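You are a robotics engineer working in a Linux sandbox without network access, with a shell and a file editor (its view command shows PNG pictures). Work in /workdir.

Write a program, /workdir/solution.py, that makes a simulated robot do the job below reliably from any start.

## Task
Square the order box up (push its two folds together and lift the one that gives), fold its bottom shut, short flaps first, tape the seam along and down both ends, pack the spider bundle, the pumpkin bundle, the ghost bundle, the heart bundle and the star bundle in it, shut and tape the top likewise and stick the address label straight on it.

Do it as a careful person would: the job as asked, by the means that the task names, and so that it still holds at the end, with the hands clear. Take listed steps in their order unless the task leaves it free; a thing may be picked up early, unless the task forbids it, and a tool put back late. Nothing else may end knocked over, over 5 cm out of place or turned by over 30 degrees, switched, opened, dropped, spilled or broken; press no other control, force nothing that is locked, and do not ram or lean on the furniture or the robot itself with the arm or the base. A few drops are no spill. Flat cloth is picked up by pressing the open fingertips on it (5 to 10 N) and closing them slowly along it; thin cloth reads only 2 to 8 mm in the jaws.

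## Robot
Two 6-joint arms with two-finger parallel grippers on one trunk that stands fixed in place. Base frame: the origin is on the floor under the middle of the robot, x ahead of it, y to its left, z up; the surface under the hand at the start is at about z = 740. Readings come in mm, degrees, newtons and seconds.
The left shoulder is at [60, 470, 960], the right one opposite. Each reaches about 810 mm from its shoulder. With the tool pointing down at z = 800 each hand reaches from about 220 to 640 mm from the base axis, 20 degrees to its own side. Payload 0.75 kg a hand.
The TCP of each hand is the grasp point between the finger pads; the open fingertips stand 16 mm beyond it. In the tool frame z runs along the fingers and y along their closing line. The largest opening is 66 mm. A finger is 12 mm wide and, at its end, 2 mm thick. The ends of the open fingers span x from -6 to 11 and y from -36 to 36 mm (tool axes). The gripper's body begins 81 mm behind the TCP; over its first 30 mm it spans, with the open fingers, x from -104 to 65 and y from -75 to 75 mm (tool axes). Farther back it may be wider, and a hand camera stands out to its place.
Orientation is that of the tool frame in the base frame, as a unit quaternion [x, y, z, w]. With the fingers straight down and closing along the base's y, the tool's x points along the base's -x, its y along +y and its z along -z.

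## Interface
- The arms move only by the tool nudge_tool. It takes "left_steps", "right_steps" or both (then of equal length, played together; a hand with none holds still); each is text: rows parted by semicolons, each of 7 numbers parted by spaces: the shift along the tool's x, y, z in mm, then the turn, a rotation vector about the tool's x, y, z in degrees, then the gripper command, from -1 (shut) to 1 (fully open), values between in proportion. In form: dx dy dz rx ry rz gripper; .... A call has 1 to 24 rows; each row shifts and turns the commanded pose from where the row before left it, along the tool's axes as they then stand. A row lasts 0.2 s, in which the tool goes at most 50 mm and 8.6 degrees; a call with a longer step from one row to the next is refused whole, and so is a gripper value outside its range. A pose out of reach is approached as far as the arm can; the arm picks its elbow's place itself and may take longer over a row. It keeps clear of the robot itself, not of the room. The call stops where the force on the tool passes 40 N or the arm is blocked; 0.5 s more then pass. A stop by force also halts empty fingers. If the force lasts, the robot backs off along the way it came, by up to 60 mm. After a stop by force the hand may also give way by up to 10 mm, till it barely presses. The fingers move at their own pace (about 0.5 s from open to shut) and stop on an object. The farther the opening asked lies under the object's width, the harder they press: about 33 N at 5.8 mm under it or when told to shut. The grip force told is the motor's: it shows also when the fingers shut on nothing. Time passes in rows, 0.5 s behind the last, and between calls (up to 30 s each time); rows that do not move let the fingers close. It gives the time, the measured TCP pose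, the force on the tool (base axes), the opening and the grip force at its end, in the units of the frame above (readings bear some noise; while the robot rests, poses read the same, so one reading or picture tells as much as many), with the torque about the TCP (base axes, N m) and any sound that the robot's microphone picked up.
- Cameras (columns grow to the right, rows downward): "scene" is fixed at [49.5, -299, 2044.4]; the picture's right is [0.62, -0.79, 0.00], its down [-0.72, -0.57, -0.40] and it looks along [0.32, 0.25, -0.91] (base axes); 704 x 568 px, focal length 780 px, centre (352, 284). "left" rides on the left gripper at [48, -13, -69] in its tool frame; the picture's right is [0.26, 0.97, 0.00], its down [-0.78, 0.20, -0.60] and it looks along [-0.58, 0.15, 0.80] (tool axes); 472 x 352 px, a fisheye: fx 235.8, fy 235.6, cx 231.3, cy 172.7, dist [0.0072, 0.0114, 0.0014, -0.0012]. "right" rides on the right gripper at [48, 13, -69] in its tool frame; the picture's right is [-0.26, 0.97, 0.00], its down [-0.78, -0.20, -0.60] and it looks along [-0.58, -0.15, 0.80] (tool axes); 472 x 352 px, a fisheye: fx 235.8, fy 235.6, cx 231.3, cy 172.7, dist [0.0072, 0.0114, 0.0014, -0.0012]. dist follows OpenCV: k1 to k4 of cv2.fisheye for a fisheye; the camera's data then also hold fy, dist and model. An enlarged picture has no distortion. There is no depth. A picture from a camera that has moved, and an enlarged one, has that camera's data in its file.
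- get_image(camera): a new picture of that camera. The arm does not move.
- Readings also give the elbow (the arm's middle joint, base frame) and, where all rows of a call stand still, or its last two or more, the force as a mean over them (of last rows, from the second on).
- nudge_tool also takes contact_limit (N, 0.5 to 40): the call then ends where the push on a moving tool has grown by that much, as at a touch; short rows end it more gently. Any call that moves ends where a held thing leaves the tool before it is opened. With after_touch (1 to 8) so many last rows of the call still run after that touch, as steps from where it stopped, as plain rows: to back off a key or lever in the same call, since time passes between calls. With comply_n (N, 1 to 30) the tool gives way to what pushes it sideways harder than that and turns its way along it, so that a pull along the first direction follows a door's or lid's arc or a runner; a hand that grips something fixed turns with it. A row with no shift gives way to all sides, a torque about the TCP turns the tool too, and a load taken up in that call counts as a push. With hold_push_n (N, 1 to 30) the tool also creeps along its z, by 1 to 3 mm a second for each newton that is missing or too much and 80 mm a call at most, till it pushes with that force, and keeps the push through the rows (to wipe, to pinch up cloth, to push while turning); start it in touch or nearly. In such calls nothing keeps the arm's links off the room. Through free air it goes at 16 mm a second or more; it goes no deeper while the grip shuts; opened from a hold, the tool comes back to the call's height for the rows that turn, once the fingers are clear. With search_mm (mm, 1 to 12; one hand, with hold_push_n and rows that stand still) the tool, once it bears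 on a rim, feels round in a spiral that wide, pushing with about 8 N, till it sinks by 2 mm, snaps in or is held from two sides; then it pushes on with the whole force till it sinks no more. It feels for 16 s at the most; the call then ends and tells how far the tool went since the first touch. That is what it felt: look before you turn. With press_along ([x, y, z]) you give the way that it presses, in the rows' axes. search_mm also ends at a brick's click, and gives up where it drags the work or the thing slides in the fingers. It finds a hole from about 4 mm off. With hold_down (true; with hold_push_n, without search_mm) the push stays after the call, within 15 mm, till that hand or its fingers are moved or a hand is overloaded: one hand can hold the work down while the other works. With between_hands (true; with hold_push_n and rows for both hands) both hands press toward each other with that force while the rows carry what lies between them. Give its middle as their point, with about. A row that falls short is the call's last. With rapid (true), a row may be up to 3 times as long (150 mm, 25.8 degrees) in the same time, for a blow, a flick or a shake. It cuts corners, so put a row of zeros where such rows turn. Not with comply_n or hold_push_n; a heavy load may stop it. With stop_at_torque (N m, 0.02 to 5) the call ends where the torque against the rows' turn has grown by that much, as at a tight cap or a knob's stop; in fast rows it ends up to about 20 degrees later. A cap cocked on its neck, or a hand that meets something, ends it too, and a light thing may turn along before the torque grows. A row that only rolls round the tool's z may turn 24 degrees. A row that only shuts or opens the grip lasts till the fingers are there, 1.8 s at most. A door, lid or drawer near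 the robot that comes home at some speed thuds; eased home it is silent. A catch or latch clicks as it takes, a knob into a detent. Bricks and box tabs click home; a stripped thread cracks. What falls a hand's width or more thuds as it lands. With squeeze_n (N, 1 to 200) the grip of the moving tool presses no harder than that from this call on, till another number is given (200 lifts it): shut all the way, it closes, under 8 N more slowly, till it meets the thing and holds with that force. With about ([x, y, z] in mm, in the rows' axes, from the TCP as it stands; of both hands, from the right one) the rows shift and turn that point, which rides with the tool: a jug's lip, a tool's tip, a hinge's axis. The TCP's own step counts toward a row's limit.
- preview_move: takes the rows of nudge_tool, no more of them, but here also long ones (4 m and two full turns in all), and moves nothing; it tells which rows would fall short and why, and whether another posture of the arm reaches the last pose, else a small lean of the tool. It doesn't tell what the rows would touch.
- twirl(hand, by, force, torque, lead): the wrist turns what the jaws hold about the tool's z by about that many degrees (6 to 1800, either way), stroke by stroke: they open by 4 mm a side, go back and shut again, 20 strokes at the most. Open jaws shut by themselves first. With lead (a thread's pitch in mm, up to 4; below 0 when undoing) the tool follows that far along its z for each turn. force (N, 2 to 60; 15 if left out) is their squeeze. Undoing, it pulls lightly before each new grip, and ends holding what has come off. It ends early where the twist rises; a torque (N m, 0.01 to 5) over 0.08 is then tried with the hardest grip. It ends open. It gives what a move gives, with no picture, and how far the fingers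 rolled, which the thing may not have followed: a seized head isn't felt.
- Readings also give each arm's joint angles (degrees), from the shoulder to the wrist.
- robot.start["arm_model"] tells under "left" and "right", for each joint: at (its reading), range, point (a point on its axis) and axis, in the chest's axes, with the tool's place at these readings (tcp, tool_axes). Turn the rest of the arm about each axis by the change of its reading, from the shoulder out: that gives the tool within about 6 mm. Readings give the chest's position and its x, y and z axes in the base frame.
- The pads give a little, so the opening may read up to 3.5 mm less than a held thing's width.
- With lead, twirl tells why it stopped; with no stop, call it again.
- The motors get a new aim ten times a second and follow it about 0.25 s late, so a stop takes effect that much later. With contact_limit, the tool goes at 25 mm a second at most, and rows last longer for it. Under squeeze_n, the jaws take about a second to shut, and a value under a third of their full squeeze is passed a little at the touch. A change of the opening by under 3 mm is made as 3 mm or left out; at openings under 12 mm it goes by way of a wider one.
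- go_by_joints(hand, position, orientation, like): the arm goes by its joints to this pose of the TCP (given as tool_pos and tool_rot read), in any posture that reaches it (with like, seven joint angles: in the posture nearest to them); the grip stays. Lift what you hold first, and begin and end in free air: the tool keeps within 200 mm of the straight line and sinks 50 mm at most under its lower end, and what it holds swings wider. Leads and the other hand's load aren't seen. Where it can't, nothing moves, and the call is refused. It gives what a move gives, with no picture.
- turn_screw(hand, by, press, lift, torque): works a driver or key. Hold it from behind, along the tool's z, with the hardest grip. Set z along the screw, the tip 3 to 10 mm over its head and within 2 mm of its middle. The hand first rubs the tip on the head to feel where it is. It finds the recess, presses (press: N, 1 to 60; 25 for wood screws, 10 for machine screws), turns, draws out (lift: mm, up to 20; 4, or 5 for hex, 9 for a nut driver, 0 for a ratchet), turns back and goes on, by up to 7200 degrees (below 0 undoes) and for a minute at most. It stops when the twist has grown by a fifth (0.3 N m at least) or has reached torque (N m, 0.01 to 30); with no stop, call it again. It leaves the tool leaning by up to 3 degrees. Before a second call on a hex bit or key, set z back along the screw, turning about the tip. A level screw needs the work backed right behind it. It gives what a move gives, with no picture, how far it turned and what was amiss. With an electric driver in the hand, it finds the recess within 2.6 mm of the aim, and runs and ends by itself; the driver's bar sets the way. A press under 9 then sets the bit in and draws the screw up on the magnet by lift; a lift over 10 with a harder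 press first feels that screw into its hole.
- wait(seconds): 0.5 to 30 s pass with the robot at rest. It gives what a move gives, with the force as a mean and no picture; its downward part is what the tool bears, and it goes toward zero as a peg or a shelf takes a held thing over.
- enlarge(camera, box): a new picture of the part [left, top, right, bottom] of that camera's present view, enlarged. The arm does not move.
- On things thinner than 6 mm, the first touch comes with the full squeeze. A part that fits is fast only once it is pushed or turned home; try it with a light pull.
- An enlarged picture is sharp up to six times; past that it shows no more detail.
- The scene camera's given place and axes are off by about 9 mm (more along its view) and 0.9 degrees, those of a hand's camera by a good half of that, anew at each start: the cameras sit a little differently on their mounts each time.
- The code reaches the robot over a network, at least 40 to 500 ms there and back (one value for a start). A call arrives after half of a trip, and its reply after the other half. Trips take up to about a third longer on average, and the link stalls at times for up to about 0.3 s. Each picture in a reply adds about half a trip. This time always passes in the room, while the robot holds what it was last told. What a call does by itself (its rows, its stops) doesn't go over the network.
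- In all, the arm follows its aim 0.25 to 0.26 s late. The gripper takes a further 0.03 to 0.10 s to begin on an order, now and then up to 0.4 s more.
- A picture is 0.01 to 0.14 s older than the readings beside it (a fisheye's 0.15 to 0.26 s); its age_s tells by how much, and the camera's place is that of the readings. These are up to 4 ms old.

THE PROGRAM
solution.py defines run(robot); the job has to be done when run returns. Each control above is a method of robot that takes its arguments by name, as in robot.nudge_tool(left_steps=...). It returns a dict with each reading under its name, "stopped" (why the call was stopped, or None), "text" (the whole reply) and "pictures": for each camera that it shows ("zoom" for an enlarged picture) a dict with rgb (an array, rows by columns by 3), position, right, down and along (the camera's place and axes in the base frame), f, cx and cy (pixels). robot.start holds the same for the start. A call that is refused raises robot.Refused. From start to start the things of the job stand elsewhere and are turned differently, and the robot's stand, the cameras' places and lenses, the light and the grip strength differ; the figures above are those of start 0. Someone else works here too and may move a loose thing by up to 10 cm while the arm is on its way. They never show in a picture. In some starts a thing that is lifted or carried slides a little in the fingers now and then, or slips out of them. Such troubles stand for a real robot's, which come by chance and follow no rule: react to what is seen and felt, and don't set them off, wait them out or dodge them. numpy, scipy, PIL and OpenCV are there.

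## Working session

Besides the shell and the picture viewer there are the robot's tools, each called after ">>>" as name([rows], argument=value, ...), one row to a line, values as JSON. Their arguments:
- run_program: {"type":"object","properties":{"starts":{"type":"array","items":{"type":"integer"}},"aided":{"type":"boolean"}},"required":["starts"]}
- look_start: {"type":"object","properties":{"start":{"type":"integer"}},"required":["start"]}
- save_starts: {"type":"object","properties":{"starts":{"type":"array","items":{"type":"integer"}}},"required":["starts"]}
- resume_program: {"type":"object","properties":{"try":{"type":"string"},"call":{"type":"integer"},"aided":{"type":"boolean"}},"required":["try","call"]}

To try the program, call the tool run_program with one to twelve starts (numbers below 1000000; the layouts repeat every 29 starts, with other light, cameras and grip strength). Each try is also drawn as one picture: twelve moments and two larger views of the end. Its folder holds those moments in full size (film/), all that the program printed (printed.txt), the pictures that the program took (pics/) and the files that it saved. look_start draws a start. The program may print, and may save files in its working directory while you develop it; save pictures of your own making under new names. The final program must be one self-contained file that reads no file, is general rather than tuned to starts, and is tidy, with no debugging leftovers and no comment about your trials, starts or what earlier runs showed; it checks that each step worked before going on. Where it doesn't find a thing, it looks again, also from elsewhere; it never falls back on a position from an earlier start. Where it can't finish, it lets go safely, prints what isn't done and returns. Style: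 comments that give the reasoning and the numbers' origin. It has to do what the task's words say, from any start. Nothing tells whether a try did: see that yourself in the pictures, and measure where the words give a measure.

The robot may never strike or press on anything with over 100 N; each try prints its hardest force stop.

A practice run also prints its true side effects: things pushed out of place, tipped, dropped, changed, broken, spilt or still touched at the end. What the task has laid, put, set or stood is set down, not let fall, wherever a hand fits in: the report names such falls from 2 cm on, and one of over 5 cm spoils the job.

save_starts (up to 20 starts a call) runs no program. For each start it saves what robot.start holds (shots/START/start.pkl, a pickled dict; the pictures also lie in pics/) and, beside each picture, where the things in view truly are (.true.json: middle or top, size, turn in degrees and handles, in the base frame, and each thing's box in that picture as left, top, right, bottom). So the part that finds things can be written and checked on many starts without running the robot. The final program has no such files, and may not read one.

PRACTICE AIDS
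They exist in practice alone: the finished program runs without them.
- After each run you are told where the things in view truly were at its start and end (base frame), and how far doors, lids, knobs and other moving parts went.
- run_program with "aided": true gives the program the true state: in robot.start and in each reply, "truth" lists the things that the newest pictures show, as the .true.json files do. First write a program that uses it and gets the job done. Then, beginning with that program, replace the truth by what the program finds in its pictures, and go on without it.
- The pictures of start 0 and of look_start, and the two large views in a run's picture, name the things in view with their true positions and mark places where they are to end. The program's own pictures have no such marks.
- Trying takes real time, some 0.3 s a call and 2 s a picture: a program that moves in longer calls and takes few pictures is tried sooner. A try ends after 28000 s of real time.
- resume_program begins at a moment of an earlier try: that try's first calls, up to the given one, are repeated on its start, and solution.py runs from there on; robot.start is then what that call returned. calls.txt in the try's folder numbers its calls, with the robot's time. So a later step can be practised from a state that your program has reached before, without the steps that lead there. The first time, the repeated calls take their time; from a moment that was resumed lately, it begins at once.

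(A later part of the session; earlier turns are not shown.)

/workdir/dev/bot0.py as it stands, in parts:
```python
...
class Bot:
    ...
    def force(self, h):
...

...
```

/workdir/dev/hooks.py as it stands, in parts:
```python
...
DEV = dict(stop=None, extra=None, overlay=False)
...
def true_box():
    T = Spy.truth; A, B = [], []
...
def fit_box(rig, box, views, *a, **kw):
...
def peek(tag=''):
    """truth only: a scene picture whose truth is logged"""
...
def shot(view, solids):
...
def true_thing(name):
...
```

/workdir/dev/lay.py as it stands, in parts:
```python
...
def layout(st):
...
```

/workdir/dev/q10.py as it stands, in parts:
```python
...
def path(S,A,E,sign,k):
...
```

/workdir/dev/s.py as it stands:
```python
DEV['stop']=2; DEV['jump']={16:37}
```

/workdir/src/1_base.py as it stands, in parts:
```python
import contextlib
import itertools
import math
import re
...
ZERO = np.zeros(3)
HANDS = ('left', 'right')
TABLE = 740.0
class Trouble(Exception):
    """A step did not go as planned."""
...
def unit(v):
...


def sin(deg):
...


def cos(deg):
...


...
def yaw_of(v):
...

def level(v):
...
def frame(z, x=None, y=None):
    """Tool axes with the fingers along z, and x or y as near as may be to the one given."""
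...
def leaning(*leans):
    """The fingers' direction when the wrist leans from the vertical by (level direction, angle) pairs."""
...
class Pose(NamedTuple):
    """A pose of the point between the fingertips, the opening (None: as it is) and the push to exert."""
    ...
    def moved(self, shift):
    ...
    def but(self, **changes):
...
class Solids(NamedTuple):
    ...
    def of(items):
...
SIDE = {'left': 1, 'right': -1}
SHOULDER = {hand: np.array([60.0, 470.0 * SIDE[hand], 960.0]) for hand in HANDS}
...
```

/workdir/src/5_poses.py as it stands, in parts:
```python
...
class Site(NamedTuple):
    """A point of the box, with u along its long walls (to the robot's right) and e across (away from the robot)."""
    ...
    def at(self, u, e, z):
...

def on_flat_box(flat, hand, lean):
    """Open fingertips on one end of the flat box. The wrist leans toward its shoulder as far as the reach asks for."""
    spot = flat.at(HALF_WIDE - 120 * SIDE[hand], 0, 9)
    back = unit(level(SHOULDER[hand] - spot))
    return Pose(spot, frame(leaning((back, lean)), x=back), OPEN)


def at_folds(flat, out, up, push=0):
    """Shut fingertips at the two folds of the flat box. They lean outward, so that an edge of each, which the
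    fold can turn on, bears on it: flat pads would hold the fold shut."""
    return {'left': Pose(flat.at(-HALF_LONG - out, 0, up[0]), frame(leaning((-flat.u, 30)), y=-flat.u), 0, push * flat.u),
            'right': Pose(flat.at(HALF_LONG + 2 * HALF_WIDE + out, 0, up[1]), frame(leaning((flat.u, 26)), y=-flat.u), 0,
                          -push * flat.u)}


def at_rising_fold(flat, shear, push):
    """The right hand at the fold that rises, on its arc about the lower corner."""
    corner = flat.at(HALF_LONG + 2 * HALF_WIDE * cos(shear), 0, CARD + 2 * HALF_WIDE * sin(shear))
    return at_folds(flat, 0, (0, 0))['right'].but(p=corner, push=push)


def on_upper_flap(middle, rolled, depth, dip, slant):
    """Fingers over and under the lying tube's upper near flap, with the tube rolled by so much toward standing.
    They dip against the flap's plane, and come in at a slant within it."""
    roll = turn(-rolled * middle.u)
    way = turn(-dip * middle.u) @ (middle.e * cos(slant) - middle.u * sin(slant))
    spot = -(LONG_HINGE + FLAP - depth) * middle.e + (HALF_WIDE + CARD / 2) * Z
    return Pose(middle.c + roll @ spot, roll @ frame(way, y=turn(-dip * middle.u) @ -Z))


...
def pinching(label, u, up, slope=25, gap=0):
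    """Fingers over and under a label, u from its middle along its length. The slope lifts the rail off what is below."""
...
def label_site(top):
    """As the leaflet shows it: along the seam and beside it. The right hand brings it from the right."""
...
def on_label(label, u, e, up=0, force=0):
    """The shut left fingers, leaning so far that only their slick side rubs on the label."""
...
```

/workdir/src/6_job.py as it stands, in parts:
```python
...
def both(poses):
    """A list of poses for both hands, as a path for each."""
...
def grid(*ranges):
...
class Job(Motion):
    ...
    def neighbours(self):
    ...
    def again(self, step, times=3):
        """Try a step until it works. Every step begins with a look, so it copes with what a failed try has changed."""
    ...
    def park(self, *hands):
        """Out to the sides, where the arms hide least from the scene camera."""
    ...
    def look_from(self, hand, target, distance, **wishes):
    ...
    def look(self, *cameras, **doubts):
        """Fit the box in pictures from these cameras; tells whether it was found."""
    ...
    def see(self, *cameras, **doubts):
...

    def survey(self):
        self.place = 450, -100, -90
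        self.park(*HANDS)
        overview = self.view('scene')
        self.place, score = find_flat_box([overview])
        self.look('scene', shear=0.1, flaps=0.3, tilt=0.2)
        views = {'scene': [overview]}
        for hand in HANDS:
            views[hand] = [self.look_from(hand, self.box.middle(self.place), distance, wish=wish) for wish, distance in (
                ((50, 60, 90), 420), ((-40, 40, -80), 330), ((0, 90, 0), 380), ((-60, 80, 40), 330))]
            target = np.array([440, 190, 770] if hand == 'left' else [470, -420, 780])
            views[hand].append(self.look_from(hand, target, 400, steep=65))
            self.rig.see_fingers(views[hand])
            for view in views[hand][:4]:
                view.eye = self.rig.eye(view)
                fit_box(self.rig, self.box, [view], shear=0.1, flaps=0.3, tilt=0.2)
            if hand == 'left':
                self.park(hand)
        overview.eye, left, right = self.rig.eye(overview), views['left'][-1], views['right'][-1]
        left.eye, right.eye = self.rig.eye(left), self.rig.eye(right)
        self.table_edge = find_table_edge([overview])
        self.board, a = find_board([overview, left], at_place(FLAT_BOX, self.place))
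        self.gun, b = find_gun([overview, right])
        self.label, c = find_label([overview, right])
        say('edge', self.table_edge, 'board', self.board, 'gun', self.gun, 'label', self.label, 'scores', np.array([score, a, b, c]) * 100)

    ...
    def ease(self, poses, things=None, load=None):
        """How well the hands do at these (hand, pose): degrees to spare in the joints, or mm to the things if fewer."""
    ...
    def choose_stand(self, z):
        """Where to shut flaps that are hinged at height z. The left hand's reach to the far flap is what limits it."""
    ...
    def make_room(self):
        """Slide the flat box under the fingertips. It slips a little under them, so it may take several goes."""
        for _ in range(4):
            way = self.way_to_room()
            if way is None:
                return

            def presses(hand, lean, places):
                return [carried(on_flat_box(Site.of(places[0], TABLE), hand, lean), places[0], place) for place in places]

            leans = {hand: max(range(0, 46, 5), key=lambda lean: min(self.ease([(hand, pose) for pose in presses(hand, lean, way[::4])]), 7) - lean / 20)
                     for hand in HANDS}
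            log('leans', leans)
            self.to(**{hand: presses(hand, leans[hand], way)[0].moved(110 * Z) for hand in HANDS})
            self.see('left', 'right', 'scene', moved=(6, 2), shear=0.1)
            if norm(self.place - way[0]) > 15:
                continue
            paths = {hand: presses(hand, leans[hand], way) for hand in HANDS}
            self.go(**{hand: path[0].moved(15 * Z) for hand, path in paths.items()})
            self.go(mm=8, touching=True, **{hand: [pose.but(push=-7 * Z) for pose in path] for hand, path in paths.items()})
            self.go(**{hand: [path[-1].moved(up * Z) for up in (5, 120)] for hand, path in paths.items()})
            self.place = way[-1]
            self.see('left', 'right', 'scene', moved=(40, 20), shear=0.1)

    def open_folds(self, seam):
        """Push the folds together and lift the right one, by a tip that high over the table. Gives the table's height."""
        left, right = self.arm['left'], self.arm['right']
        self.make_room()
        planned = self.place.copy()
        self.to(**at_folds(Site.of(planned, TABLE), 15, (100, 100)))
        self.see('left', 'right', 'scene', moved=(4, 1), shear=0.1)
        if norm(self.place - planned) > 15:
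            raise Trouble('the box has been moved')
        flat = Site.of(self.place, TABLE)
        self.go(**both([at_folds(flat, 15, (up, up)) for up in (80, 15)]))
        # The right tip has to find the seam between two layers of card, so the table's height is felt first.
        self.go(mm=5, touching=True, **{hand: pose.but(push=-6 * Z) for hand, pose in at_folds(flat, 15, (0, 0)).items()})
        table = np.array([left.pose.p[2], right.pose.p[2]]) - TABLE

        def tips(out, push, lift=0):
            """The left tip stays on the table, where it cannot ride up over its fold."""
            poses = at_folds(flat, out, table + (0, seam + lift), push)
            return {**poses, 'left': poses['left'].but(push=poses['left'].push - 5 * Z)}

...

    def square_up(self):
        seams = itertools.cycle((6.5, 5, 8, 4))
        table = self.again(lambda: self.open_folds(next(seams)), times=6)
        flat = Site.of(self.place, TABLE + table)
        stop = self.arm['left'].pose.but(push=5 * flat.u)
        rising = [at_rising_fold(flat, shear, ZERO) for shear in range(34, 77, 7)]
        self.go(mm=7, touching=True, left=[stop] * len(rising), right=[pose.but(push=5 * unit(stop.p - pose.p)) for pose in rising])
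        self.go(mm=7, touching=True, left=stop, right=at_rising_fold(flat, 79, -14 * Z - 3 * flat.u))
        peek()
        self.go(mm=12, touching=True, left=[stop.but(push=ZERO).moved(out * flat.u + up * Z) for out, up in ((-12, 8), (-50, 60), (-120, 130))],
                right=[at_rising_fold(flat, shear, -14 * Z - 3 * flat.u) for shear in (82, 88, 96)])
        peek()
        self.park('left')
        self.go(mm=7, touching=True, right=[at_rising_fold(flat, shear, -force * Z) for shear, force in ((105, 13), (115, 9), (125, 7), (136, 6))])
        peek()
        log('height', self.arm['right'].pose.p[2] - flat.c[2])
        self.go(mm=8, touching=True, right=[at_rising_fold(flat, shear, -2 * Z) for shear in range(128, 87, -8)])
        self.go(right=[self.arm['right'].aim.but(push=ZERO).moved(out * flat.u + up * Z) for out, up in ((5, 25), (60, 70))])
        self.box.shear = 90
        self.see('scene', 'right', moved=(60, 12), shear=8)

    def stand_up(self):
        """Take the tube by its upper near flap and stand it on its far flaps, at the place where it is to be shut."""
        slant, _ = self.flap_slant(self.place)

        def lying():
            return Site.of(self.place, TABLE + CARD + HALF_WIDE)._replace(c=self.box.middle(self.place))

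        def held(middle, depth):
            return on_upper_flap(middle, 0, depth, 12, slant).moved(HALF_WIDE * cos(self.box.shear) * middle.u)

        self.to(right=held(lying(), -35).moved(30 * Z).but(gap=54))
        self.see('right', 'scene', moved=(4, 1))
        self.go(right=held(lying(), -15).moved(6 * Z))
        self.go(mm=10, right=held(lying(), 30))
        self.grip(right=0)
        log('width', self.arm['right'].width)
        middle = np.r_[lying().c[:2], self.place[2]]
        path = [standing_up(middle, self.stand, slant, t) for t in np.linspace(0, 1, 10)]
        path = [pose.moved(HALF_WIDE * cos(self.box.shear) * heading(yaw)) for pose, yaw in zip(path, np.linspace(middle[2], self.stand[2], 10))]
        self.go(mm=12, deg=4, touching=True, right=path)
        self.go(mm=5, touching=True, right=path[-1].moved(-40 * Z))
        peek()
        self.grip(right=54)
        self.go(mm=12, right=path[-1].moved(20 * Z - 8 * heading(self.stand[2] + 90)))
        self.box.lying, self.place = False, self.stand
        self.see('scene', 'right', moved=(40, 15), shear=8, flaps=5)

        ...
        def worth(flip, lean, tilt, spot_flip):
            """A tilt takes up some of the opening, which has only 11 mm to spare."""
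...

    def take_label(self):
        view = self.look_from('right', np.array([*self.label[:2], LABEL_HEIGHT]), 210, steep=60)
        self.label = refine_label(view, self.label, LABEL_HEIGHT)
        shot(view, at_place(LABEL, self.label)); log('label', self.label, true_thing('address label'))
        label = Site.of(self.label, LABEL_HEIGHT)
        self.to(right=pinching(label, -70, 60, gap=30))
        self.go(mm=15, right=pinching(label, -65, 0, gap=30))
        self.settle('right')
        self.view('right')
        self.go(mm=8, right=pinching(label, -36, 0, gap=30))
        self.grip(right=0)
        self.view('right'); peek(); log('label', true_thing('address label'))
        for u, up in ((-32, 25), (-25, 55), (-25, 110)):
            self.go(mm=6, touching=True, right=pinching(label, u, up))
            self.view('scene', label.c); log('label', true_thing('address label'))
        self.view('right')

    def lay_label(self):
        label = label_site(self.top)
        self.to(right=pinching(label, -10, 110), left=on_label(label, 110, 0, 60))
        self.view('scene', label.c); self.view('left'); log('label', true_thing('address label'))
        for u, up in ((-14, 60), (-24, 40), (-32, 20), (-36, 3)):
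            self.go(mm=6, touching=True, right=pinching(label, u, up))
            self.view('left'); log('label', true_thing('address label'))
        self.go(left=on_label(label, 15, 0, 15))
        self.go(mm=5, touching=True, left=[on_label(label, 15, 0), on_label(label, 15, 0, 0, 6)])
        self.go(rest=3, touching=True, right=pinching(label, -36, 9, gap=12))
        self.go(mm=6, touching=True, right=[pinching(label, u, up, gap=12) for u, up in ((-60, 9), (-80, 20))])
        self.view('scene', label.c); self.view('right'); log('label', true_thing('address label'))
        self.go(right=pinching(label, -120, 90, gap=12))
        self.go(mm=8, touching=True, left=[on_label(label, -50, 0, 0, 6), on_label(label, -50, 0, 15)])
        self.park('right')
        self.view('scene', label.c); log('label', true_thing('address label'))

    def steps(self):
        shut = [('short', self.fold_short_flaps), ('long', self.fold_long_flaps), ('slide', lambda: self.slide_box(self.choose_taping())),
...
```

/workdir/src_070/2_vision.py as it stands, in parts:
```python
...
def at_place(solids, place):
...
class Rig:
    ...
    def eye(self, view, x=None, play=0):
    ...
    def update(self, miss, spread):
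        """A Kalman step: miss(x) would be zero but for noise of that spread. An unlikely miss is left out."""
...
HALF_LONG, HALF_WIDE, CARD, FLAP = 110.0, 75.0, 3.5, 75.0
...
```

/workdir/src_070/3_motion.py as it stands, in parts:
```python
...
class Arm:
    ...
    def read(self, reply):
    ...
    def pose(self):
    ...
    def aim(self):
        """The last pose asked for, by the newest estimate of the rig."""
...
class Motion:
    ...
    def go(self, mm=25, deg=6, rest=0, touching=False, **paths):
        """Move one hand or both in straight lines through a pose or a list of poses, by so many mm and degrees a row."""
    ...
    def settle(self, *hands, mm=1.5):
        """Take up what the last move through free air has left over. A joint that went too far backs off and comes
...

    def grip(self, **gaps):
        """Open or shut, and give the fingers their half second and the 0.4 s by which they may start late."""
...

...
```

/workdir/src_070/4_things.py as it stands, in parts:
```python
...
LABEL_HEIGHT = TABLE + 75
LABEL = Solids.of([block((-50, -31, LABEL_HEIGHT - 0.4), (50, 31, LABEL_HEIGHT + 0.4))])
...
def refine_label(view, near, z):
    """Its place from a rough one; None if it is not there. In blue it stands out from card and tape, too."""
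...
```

View /workdir/v/a.png

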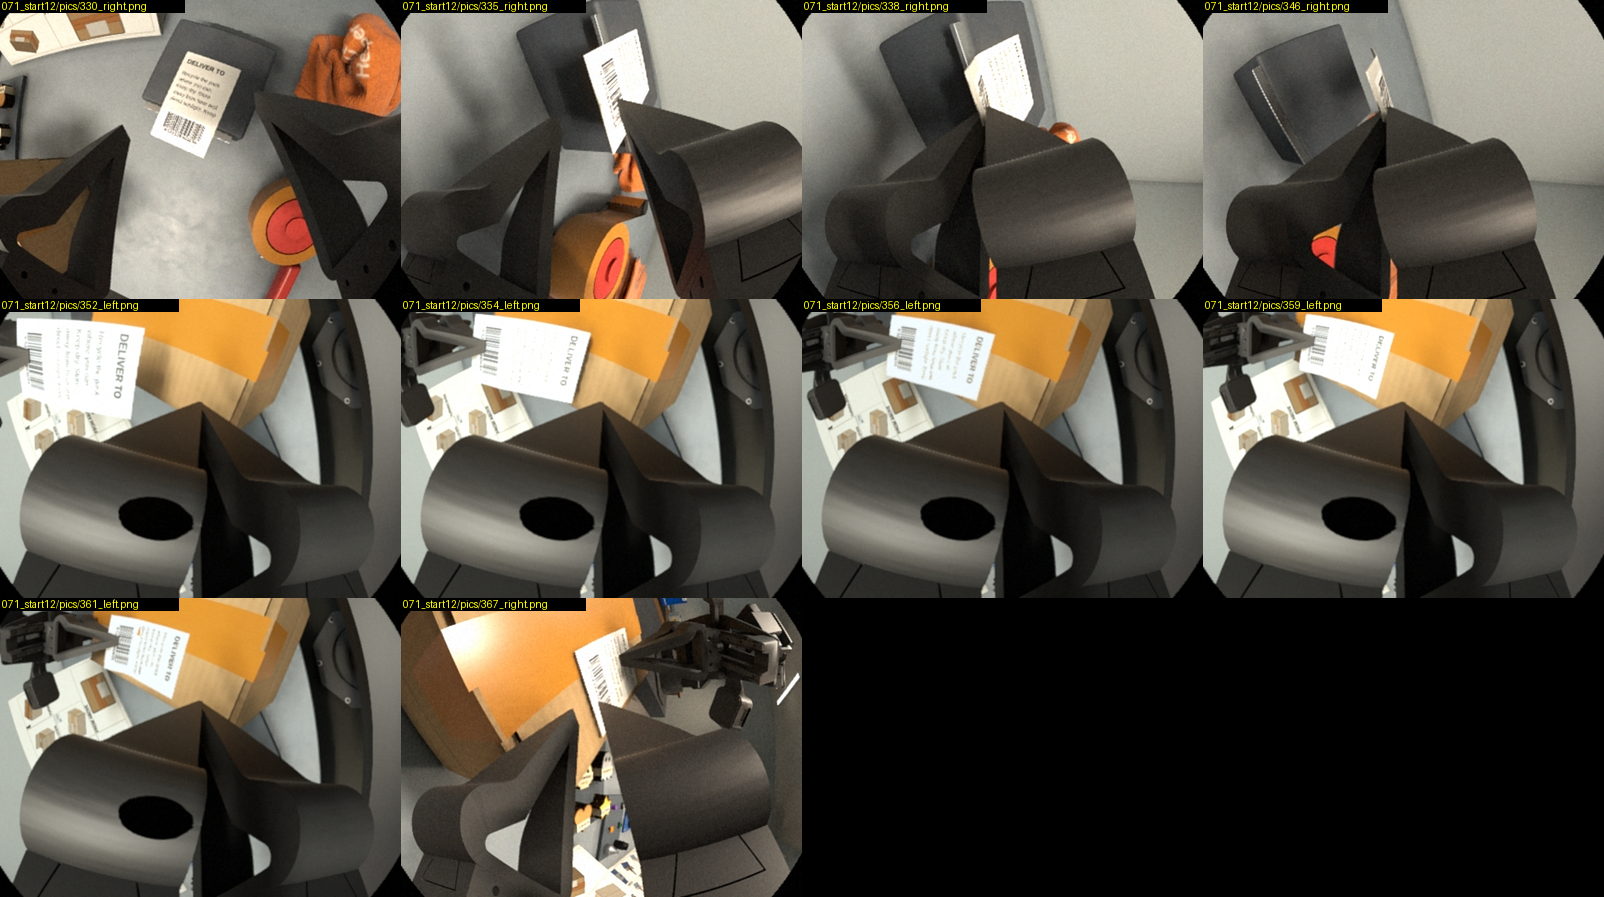

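View /workdir/v/b.png

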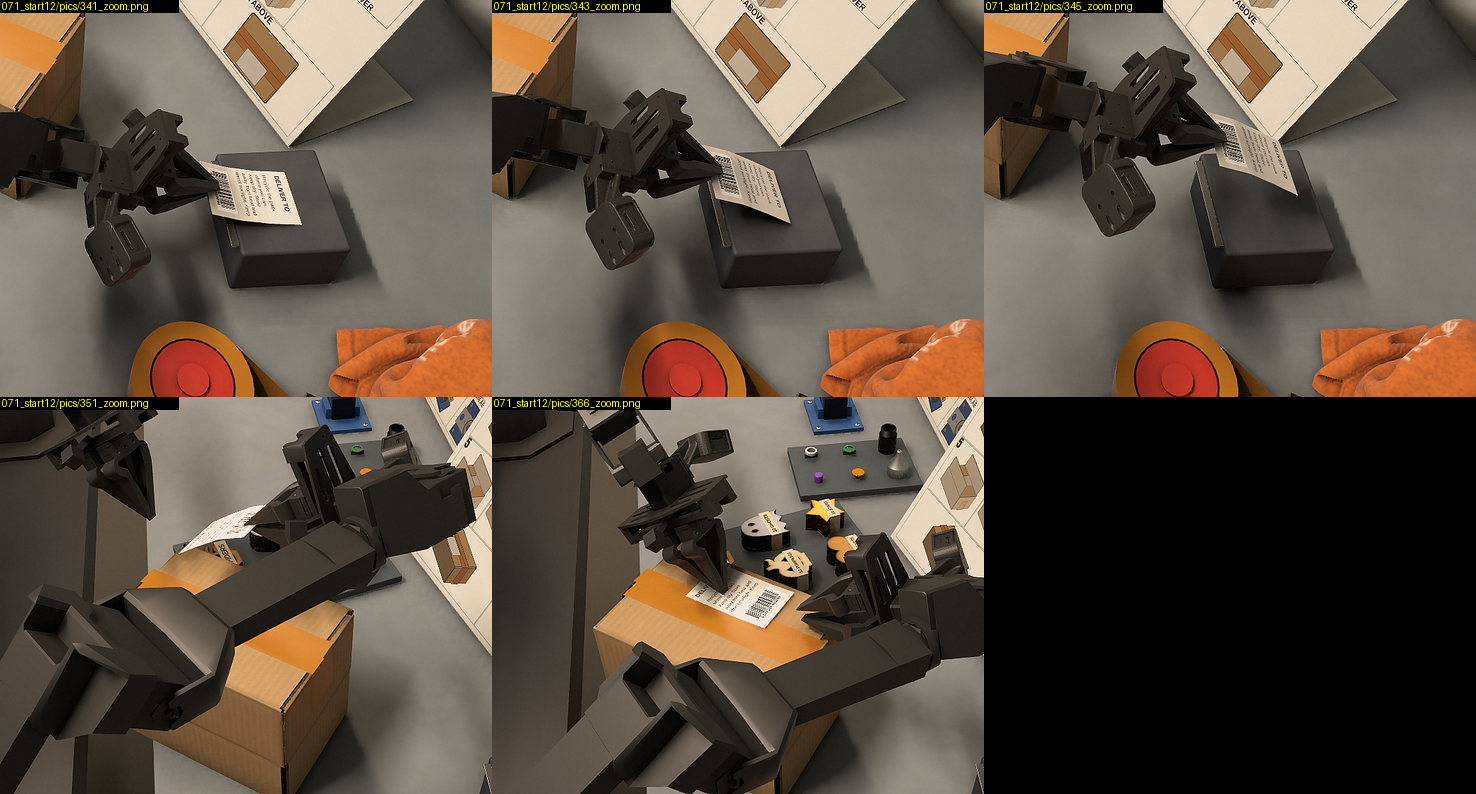

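```bash
cd /workdir && ./lg 072_11 36 'to/travel' 230; echo; ./lg 072_20 34 'to/travel' 230 | head -24; ./lg 072_22 200 'to/travel' 230 | grep -B4 STOP
```

```text
39 open_folds/make_room l [363 57 750] err [4.4 5.3 0.6] F [7 -1 6] w 65 | r [365 -191 752] err [7.3 -3.1 2.6] F [9 2 7] w 65
40 open_folds/make_room l [358 51 867] err [-0. -1.3 -2.2] F [0 0 -2] w 66 | r [360 -187 865] err [1.7 0.7 -4.4] F [0 0 -3] w 66
43 fit l+r+s ok 260 0.98 s1 [362.7 9.4 -89. ] shear 2 [-0. 0. 0. -0.] | true front [362. 6. 742.] yaw -89.0 tilt 0 b=178 l=2
43 room [362.7 9.4 -89. ] 4.0 None
48 fit l+r+s ok 277 0.96 s2 [362.2 9.6 -88.9] shear 2 [1. 0. 1. -0.] | true front [362. 6. 742.] yaw -89.0 tilt 0 b=178 l=2 r=2
49 <lambda>/open_folds l [359 134 755] err [-0.9 -0.6 0.1] F [-3 2 1] w 0 | r [366 -266 756] err [-1.3 -0.6 1.2] F [1 1 2] w 0
50 <lambda>/open_folds l [362 134 742] err [2.3 -0.7 2.2] F [-6 5 14] w 0 | r [368 -266 739] err [0.7 -0.2 -0.9] F [-10 -7 14] w 0
51 <lambda>/open_folds r [370 -261 750] err [2.7 1.2 -0.4] F [1 0 -3] w 0
52 <lambda>/open_folds r [373 -255 749] err [5.5 1.9 3.2] F [0 0 3] w 0
53 open_folds/settle r [364 -258 744] err [-3.3 -0.5 -1.5] F [-3 -1 0] w 0
54 open_folds/settle r [369 -259 746] err [1.4 -1.3 0.3] F [-2 -2 2] w 0
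55 open_folds/settle r [366 -256 746] err [-1.2 1.8 0.2] F [-2 -2 3] w 0
56 <lambda>/open_folds l [361 117 742] err [1.4 -2.8 -0.6] F [-3 4 3] w 0
57 <lambda>/open_folds r [369 -255 744] err [2. -7.4 -1.2] F [-4 -10 4] w 0
58 <lambda>/open_folds l [363 117 742] err [2.6 -2.3 -0.5] F [-2 16 6] w 0 | r [368 -255 744] err [0.8 -4.3 -1.5] F [1 -14 -1] w 0
59 <lambda>/open_folds l [364 117 742] err [3.5 -2.1 -0.5] F [-3 26 6] w 0 | r [365 -254 744] err [-2. -3.4 -1.1] F [-2 -27 0] w 0
60 <lambda>/open_folds l [364 117 742] err [3.6 -2.1 -0.5] F [-4 27 5] w 0 | r [365 -253 745] err [-2.6 -3.2 -0.7] F [-1 -26 -1] w 0
61 <lambda>/open_folds l [364 117 742] err [4.1 -2.3 -0.2] F [-4 28 3] w 0 | r [366 -252 768] err [-1.1 -1.3 -2.5] F [2 -23 -2] w 0
62 peek front [362. 3. 742.] yaw -90.0 tilt 0 b=169 l=11 r=11
63 <lambda>/open_folds l [365 115 743] err [4.7 -4.4 0.7] F [-1 25 1] w 0 | r [373 -239 814] err [5.9 5.6 8.7] F [-2 -22 5] w 0
64 peek front [365. 1. 742.] yaw -88.0 tilt 0 b=150 l=30 r=30
64 span [371.9 371.2 371. 369.9] 9.8
65 fit s ok 193 0.90 s2 [365.8 3.2 -88.5] shear 32 [-0. 1. 2. 1.] | true front [365. 1. 742.] yaw -88.0 tilt 0 b=150 l=30 r=30
66 square_up l [369 114 744] err [4.3 -0.9 1.1] F [-3 7 0] w 0 | r [371 -143 890] err [1.1 0.3 1.6] F [-3 -6 5] w 0
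67 square_up l [369 114 744] err [4.5 -1.1 1.2] F [-1 8 1] w 0 | r [371 -143 890] err [1.1 -7.3 -0.1] F [0 -8 17] w 0
68 peek front [368. -3. 744.] yaw -89.0 tilt 1 b=100 l=80 r=80
69 square_up l [363 236 873] err [1.6 1.2 0.5] F [3 -2 -1] w 0 | r [369 -94 893] err [0.3 -3.4 1.1] F [2 -3 16] w 0
70 peek front [368. -3. 742.] yaw -89.0 tilt 0 b=83 l=97 r=97
72 square_up r [363 -10 831] err [-3. -10.6 -16. ] F [-3 -6 2] w 0
73 peek front [366. 84. 742.] yaw -90.0 tilt 0 b=78 r=102
73 height 91.6
74 square_up r [367 -115 884] err [-2.1 -3.5 -8.9] F [4 4 -1] w 0
75 square_up r [370 -174 957] err [-0.8 -2.3 -5.3] F [4 3 0] w 0
77 fit s+r BAD 235 0.44 s7 [365.8 3.2 -88.5] shear 90 [-0. 1. 2. 1.] | true front [366. 87. 742.] yaw -90.0 tilt 0 b=130 r=50
77 FAILED square Trouble('the box does not look as it should') [('run', 2122), ('square_up', 1589), ('see', 1324)]
77 wall 20:01:04 cpu 9

36 fit l+r+s ok 224 0.96 s2 [406. -181.2 -112.7] shear 2 [-0. -0. 1. 0.] | true b=178 l=2
37 open_folds/make_room l [420 -138 763] err [-2.7 0. -0.8] F [-4 6 2] w 66 | r [329 -362 765] err [-0.7 -1.8 0.6] F [1 1 1] w 66
38 open_folds/make_room l [411 -143 757] err [7.3 2. 8.2] F [-4 10 15] w 65 | r [377 -382 752] err [-2.1 1.5 2.9] F [-8 1 21] w 66
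39 open_folds/make_room l [405 -145 857] err [0.7 0.2 -12.1] F [0 0 -3] w 66 | r [381 -382 869] err [1.9 1.5 -0.3] F [0 0 -3] w 66
42 fit l+r+s ok 245 0.98 s1 [405.6 -189.3 -97.2] shear 2 [-1. -0. 2. -0.] | true front [410. -195. 742.] yaw -97.0 tilt 0 b=178 l=2
42 room [405.6 -189.3 -97.2] 5.5 None
47 fit l+r+s ok 284 0.98 s2 [405.6 -189.9 -97.1] shear 2 [-1. 0. 2. -0.] | true front [410. -195. 742.] yaw -97.0 tilt 0 b=178 l=2 r=2
48 <lambda>/open_folds l [421 -66 756] err [-0. -0. 1.1] F [-6 7 3] w 0 | r [370 -464 755] err [-1.3 -0.8 0.2] F [1 0 2] w 0
49 <lambda>/open_folds l [422 -65 744] err [1.2 0.6 3.8] F [-4 6 12] w 0 | r [372 -465 740] err [0.4 -2.6 0.2] F [-10 -2 17] w 0
50 <lambda>/open_folds r [372 -459 751] err [0. 1. -0.7] F [2 0 -3] w 0
51 <lambda>/open_folds r [373 -455 746] err [0.1 -0.1 -0.2] F [0 0 2] w 0
52 <lambda>/open_folds l [419 -81 744] err [-0.2 0. -0. ] F [-5 9 6] w 0
53 <lambda>/open_folds r [373 -449 746] err [-0.6 -4.5 -1.1] F [1 -8 1] w 0
54 <lambda>/open_folds l [421 -81 743] err [2.1 0. -1.2] F [3 13 11] w 0 | r [370 -449 746] err [-3.5 -0.9 -0.4] F [-3 -17 -2] w 0
55 <lambda>/open_folds l [424 -82 744] err [4.4 -0.8 0.2] F [2 26 11] w 0 | r [368 -448 747] err [-5.5 -0. 0.6] F [-2 -27 -1] w 0
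56 <lambda>/open_folds l [424 -82 744] err [4.9 -0.9 0.2] F [-5 32 12] w 0 | r [368 -448 748] err [-5.3 -0.1 1.1] F [-3 -28 -2] w 0
57 <lambda>/open_folds l [424 -82 744] err [5.1 -1. 0.2] F [-2 28 9] w 0 | r [368 -444 777] err [-5.5 3.6 4.9] F [-1 -21 -1] w 0
58 peek front [413. -194. 742.] yaw -99.0 tilt 0 b=166 l=14 r=14
59 <lambda>/open_folds l [426 -83 745] err [6.7 -2.7 0.9] F [1 24 10] w 0 | r [372 -432 816] err [-2.1 9.8 9.1] F [-2 -17 3] w 0
60 peek front [414. -196. 743.] yaw -99.0 tilt 1 b=149 l=31 r=31
60 span [371.6 370.6 370.6 368.4] 10.6
61 fit s ok 157 0.96 s1 [410. -192.1 -98.9] shear 32 [-2. -1. 1. -0.] | true front [414. -197. 743.] yaw -99.0 tilt 1 b=149 l=31 r=31
62 square_up l [427 -87 745] err [1.3 -3.2 0.8] F [-1 6 2] w 0 | r [388 -335 891] err [0.5 1.7 2.1] F [-3 -2 0] w 0
63 square_up l [427 -87 745] err [0.9 -3.6 0.8] F [-1 8 1] w 0 | r [388 -334 891] err [-0.4 -5.3 -0.1] F [-2 -8 16] w 0
42 room [427.6 -51.1 -120.6] 4.0 None
47 fit l+r+s ok 303 0.94 s1 [427.4 -51. -120.4] shear 2 [0. -0. 1. 0.] | true front [429. -50. 742.] yaw -121.0 tilt 0 b=178 l=2 r=2
48 <lambda>/open_folds l [492 57 757] err [1.4 -0.3 1.6] F [-3 2 2] w 0 | r [284 -293 751] err [-4. -5. -3.7] F [0 1 2] w 0
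49 <lambda>/open_folds l [491 58 739] err [0.1 1.3 -1.2] F [-2 4 9] w 0 | r [287 -292 740] err [-1.6 -3.8 0.2] F [-18 -13 31] w 0
50 STOP stopped in row 1 (right hand): the force on the tool passed its limit at 43 N (the readings are from after the stop); the commanded pose is now the me
```

View /workdir/runs/072_start11/film.png

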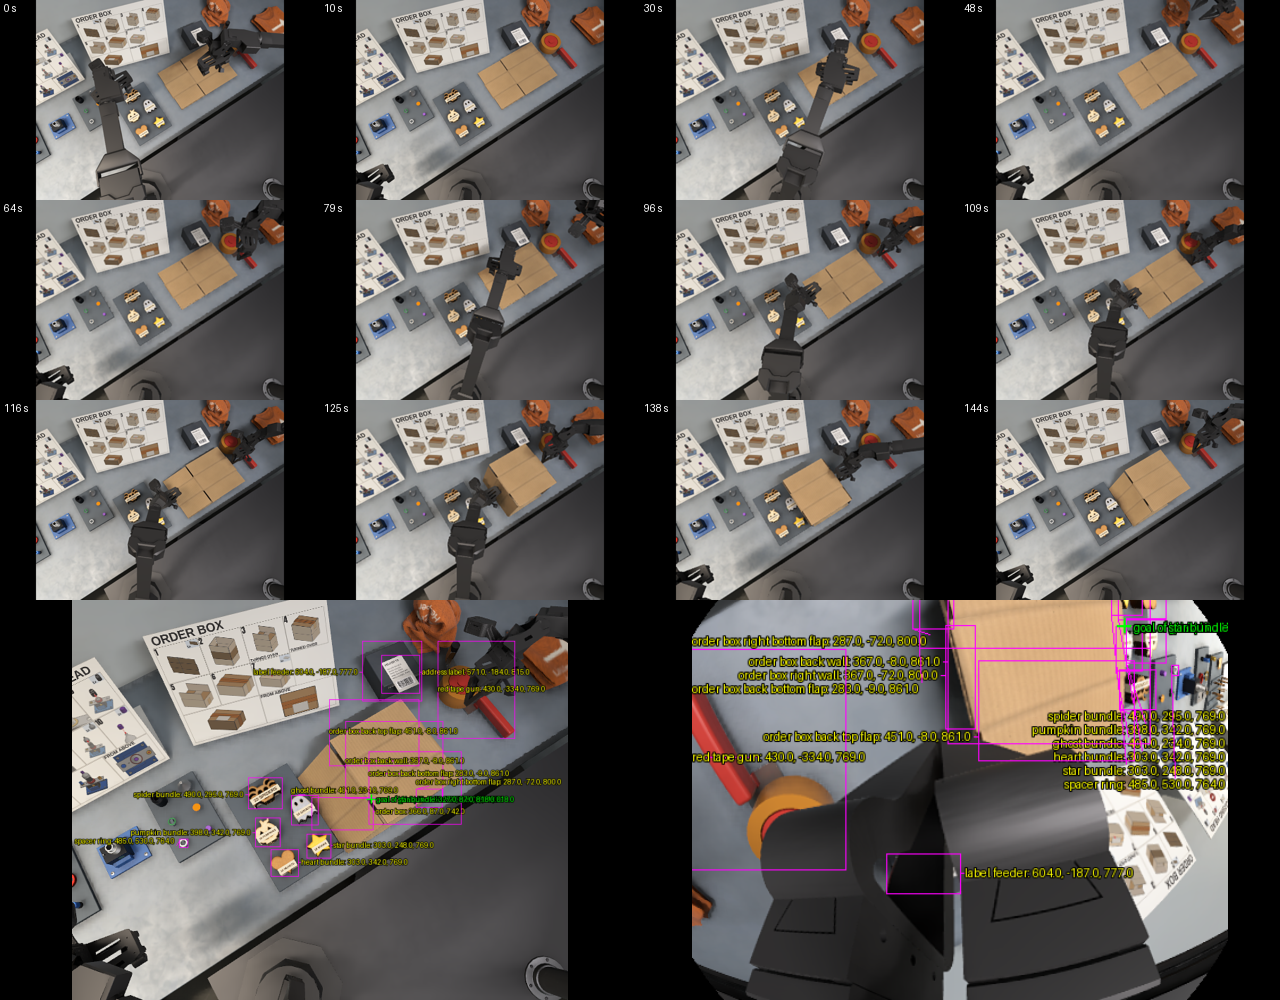

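```bash
cd /workdir && cat > dev/ed.py <<'EOF'
class Ed:
    def __init__(s,p): s.p='/workdir/src/'+p; s.s=open(s.p).read()
    def rep(s,a,b):
        assert s.s.count(a)==1, (s.s.count(a), a); s.s=s.s.replace(a,b); return s
    def between(s,a,b,new):
        assert s.s.count(a)==1, (s.s.count(a), a); i=s.s.index(a); j=s.s.index(b,i); s.s=s.s[:i]+new+s.s[j:]; return s
    def save(s): open(s.p,'w').write(s.s)
EOF
python3 - <<'EOF'
exec(open('/workdir/dev/ed.py').read())
e=Ed('5_poses.py')
e.between("def on_flat_box(","def at_folds(",'''def on_flat_box(place, hand, u, e, lean):
    """Shut fingertips on the flat box. The wrist leans toward its shoulder as far as the reach asks for."""
    spot = Site.of(place, TABLE).at(u, e, 9)
    back = unit(level(SHOULDER[hand] - spot))
    return Pose(spot, frame(leaning((back, lean)), x=back), 0)


''')
e.rep("frame(leaning((-flat.u, 30)), y=-flat.u), 0, push * flat.u)","frame(leaning((-flat.u, 27.5)), y=-flat.u), 0, push * flat.u)")
e.between("def at_rising_fold(","def on_upper_flap(",'''def at_rising_fold(flat, shear, push=ZERO):
    """The right hand at the fold that rises, on its arc about the lower corner. Its tip sits in the notch between the
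    two walls' edges. That closes past square, so the tip then goes ahead, onto the upper wall."""
    ahead = np.interp(shear, (96, 125), (0, 22))
    corner = flat.at(HALF_LONG + 2 * HALF_WIDE * cos(shear) - ahead, 0, CARD + 2 * HALF_WIDE * sin(shear))
    return at_folds(flat, 0, (0, 0))['right'].but(p=corner, push=push)


''')
e.save()
e=Ed('6_job.py')
e.between("            def presses(hand, lean, places):","            self.see('left', 'right', 'scene', moved=(6, 2), shear=0.1)\n            if norm","""            def worth(hand, u, e, lean):
                poses = [(hand, on_flat_box(place, hand, u, e, lean).moved(up * Z)) for place in way[::4] for up in (0, 90)]
                return min(self.ease(poses), self.ease(poses[::2], self.neighbours()), 7) - lean / 20 - abs(u - HALF_WIDE + 140 * SIDE[hand]) / 60

            choices = {'left': grid((-85, -20, 50), (0, -95), range(0, 41, 5)), 'right': grid((215,), (0,), range(0, 41, 5))}
            how = {hand: max(choices[hand], key=lambda how: worth(hand, *how)) for hand in HANDS}
            log('leans', how, [worth(hand, *how[hand]) for hand in HANDS])
            paths = {hand: [on_flat_box(place, hand, *how[hand]) for place in way] for hand in HANDS}
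            self.to(**{hand: path[0].moved(90 * Z) for hand, path in paths.items()})
""")
e.rep("            paths = {hand: presses(hand, leans[hand], way) for hand in HANDS}\n","")
e.rep("[pose.but(push=-7 * Z) for pose in path]","[pose.but(push=-6 * Z) for pose in path]")
e.rep("for up in (5, 120)] for hand","for up in (5, 90)] for hand")
e.between("        self.go(**both([at_folds(flat, 15, (up, up)) for up in (80, 15)]))","        def tips(","""        self.go(**both([at_folds(flat, 15, (up, up)) for up in (80, 12)]))
        # The right tip has to find the seam between two layers of card, so the table's height is felt first.
        self.feel_down(**at_folds(flat, 15, (2, 2)))
        table = np.array([left.pose.p[2], right.pose.p[2]]) - TABLE

""")
e.between("    def square_up(self):","    def stand_up(self):",'''    def raise_walls(self, table):
        """Swing the walls up, with the left tip as a stop, and on past square: their creases spring back by 50 degrees."""
        flat = Site.of(self.place, TABLE + table)
        stop = self.arm['left'].pose.but(push=5 * flat.u)
        rising = [at_rising_fold(flat, shear) for shear in np.linspace(min(self.box.shear + 3, 70), 76, 7)]
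        self.go(mm=7, touching=True, left=[stop] * len(rising), right=[pose.but(push=5 * unit(stop.p - pose.p)) for pose in rising])
        # The stop has to make way for the left wall. From then on a push downward keeps the box from sliding.
        pinning = -14 * Z - 3 * flat.u
        self.go(mm=7, touching=True, left=stop, right=at_rising_fold(flat, 79, pinning))
        self.go(mm=12, touching=True, left=[stop.but(push=ZERO).moved(out * flat.u + up * Z) for out, up in ((-12, 10), (-50, 65), (-120, 130))],
                right=[at_rising_fold(flat, shear, pinning) for shear in (82, 88, 96)])
        peek()
        self.park('left')
        self.go(mm=7, touching=True, right=[at_rising_fold(flat, shear, -down * Z - on * flat.u)
                                            for shear, down, on in ((105, 13, 3), (115, 9, 1), (125, 7, 0), (136, 6, 0))])
        peek()
        log('height', self.arm['right'].pose.p[2] - flat.c[2])
        self.go(mm=8, touching=True, right=[at_rising_fold(flat, shear, -2 * Z) for shear in range(128, 87, -8)])
        self.go(right=[self.arm['right'].aim.but(push=ZERO).moved(out * flat.u + up * Z) for out, up in ((5, 25), (60, 70))])

    def square_up(self):
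        seams = itertools.cycle((6.5, 5, 8, 4))
        table = self.again(lambda: self.open_folds(next(seams)), times=6)
        for _ in range(3):
            self.raise_walls(table)
            self.box.shear = 85
            if not self.look('scene', 'right', moved=(60, 12), shear=8):
                self.find_box({'shear': shear} for shear in range(10, 111, 20))
            if self.box.shear > 70:
                return
            flat = Site.of(self.place, TABLE + table)
            right = at_rising_fold(flat, self.box.shear)
            self.to(left=at_folds(flat, 15, (100, 0))['left'], right=right.moved(25 * flat.u + 60 * Z))
            self.go(mm=10, left=at_folds(flat, 10, (4, 0))['left'], right=right.moved(10 * flat.u))
            self.settle('right')
            self.go(mm=4, touching=True, left=at_folds(flat, 0, (2, 0))['left'], right=right)
        raise Trouble('the box does not stay square')

''')
e.rep('''    def survey(self):''','''    def find_box(self, shapes):
        """Look anew, with the arms out of the way, and take whichever of these shapes of the box fits best."""
        self.park(*HANDS)
        view, found = self.view('scene'), []
        for shape in shapes:
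            rig, box = copy.deepcopy((self.rig, self.box))
            vars(box).update(shape)
            view.eye = rig.eye(view)
            fit = fit_box(rig, box, [view], moved=(60, 15), shear=8, flaps=8)
            found.append((fit.good * fit.share, rig.x, rig.covariance, box))
        share, *best = max(found, key=lambda item: item[0])
        if not share:
            raise Trouble('the box is not to be found')
        self.rig.x, self.rig.covariance, self.box = best

    def survey(self):''')
e.between("    def take_label(self):","    def steps(self):",'''    def take_label(self):
        view = self.look_from('right', np.array([*self.label[:2], LABEL_HEIGHT]), 210, steep=60)
        self.label = refine_label(view, self.label, LABEL_HEIGHT)
        shot(view, at_place(LABEL, self.label)); log('label', self.label, true_thing('address label'))
        label = Site.of(self.label, LABEL_HEIGHT)
        self.to(right=pinching(label, -70, 60, gap=30))
        self.go(mm=15, right=pinching(label, -65, 0, gap=30))
        self.settle('right')
        self.go(mm=8, right=pinching(label, -36, 4, gap=30))
        self.grip(right=0)
        self.go(mm=6, touching=True, right=[pinching(label, u, up) for u, up in ((-32, 25), (-25, 55), (-25, 110))])
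        self.view('right'); peek(); log('label', true_thing('address label'))

    def lay_label(self):
        label = label_site(self.top)
        self.to(right=pinching(label, -10, 110), left=on_label(label, 110, 0, 60))
        self.go(mm=10, right=pinching(label, -14, 68))
        self.view('left'); log('label', true_thing('address label'))
        self.go(mm=6, touching=True, right=[pinching(label, u, up) for u, up in ((-24, 42), (-32, 22), (-36, 8))])
        self.go(left=on_label(label, 15, 0, 15))
        self.go(mm=5, touching=True, left=[on_label(label, 15, 0), on_label(label, 15, 0, 0, 6)])
        self.go(rest=3, touching=True, right=pinching(label, -36, 9, gap=12))
        self.go(mm=6, touching=True, right=[pinching(label, u, up, gap=12) for u, up in ((-60, 9), (-75, 25))])
        self.park('right')
        log('label', true_thing('address label'))
        for e in (0, -20, 20):
            for u in (-44, 44):
                self.go(mm=10, touching=True, left=[on_label(label, 0, e, 6), on_label(label, 0, e, 0, 5), on_label(label, u, e, 0, 5), on_label(label, u, e, 8)])
        self.go(left=on_label(label, 60, 0, 70))
        self.park('left')
        view = self.view('scene', label.c)
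        say('label', refine_label(view, np.r_[label.c[:2], yaw_of(label.u)], label.c[2]), self.place, true_thing('address label'), true_box())

''')
e.save()
e=Ed('3_motion.py')
e.rep('''    def grip(self, **gaps):''','''    def feel_down(self, **poses):
        """From these poses, lower the hands by small steps until each bears on something. Friction alone shows as 3 N."""
        for _ in range(7):
            self.go(mm=5, touching=True, **poses)
            poses = {hand: pose.moved(-2.5 * Z) for hand, pose in poses.items() if self.arm[hand].force[2] < 8}
            if not poses:
                return
        raise Trouble('the fingers meet nothing')

    def grip(self, **gaps):''').save()
Ed('1_base.py').rep("import itertools\n","import copy\nimport itertools\n").save()
EOF
echo > dev/s.py; ./build.sh dev/s.py; cat > dev/b8.py <<'EOF'
exec(open('/workdir/dev/lay.py').read())
def say(*a): pass
def log(*a): print(*a[1:],end=' ')
class Done(Exception): pass
def to(**k): raise Done
for st in range(29):
    job=layout(st); t=time.time(); job.to=to
    job.stand=job.choose_stand(TABLE+163.5)
    try: job.make_room()
    except Done: print(st)
EOF
python3 dev/b8.py | sed 's/np.float64//g; s/array//g; s/\(\.[0-9]\)[0-9]\{3,\}/\1/g; s/  */ /g'
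```

```text
{'left': ([-85., -95., 0.]), 'right': ([215., 0., 0.])} [(6.6), (7.0)] 0
{'left': ([-85., -95., 0.]), 'right': ([215., 0., 0.])} [(6.6), (7.0)] 1
{'left': ([-85., -95., 0.]), 'right': ([215., 0., 0.])} [(6.6), (7.0)] 2
{'left': ([-85., -95., 0.]), 'right': ([215., 0., 0.])} [(6.6), (7.0)] 3
{'left': ([-85., -95., 5.]), 'right': ([215., 0., 0.])} [(6.4), (7.0)] 4
{'left': ([-85., 0., 0.]), 'right': ([215., 0., 0.])} [(6.6), (7.0)] 5
{'left': ([-85., -95., 0.]), 'right': ([215., 0., 0.])} [(6.6), (7.0)] 6
{'left': ([-85., -95., 20.]), 'right': ([215., 0., 0.])} [(5.6), (7.0)] 7
{'left': ([-85., -95., 20.]), 'right': ([215., 0., 0.])} [(5.6), (7.0)] 8
{'left': ([ 50., -95., 35.]), 'right': ([215., 0., 0.])} [(3.3), (7.0)] 9
{'left': ([-85., -95., 0.]), 'right': ([215., 0., 0.])} [(6.6), (7.0)] 10
{'left': ([-85., 0., 0.]), 'right': ([215., 0., 0.])} [(6.6), (7.0)] 11
{'left': ([-85., -95., 5.]), 'right': ([215., 0., 0.])} [(6.4), (7.0)] 12
{'left': ([-85., -95., 0.]), 'right': ([215., 0., 0.])} [(6.6), (7.0)] 13
{'left': ([-85., -95., 0.]), 'right': ([215., 0., 0.])} [(6.6), (7.0)] 14
{'left': ([-85., -95., 0.]), 'right': ([215., 0., 0.])} [(6.6), (7.0)] 15
{'left': ([-85., -95., 0.]), 'right': ([215., 0., 0.])} [(6.6), (7.0)] 16
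{'left': ([-85., -95., 0.]), 'right': ([215., 0., 0.])} [(6.6), (7.0)] 17
{'left': ([-85., -95., 0.]), 'right': ([215., 0., 0.])} [(6.6), (7.0)] 18
{'left': ([-85., -95., 0.]), 'right': ([215., 0., 0.])} [(6.6), (7.0)] 19
{'left': ([-85., -95., 5.]), 'right': ([215., 0., 0.])} [(6.4), (7.0)] 20
{'left': ([-85., -95., 0.]), 'right': ([215., 0., 0.])} [(6.6), (7.0)] 22
{'left': ([-85., -95., 0.]), 'right': ([215., 0., 0.])} [(6.6), (7.0)] 23
{'left': ([-85., -95., 0.]), 'right': ([215., 0., 0.])} [(6.6), (7.0)] 24
{'left': ([-85., 0., 0.]), 'right': ([215., 0., 0.])} [(6.6), (7.0)] 25
{'left': ([-85., -95., 5.]), 'right': ([215., 0., 0.])} [(6.4), (7.0)] 26
{'left': ([-85., 0., 0.]), 'right': ([215., 0., 0.])} [(6.6), (7.0)] 27
{'left': ([-85., 0., 0.]), 'right': ([215., 0., 0.])} [(6.6), (7.0)] 28
```

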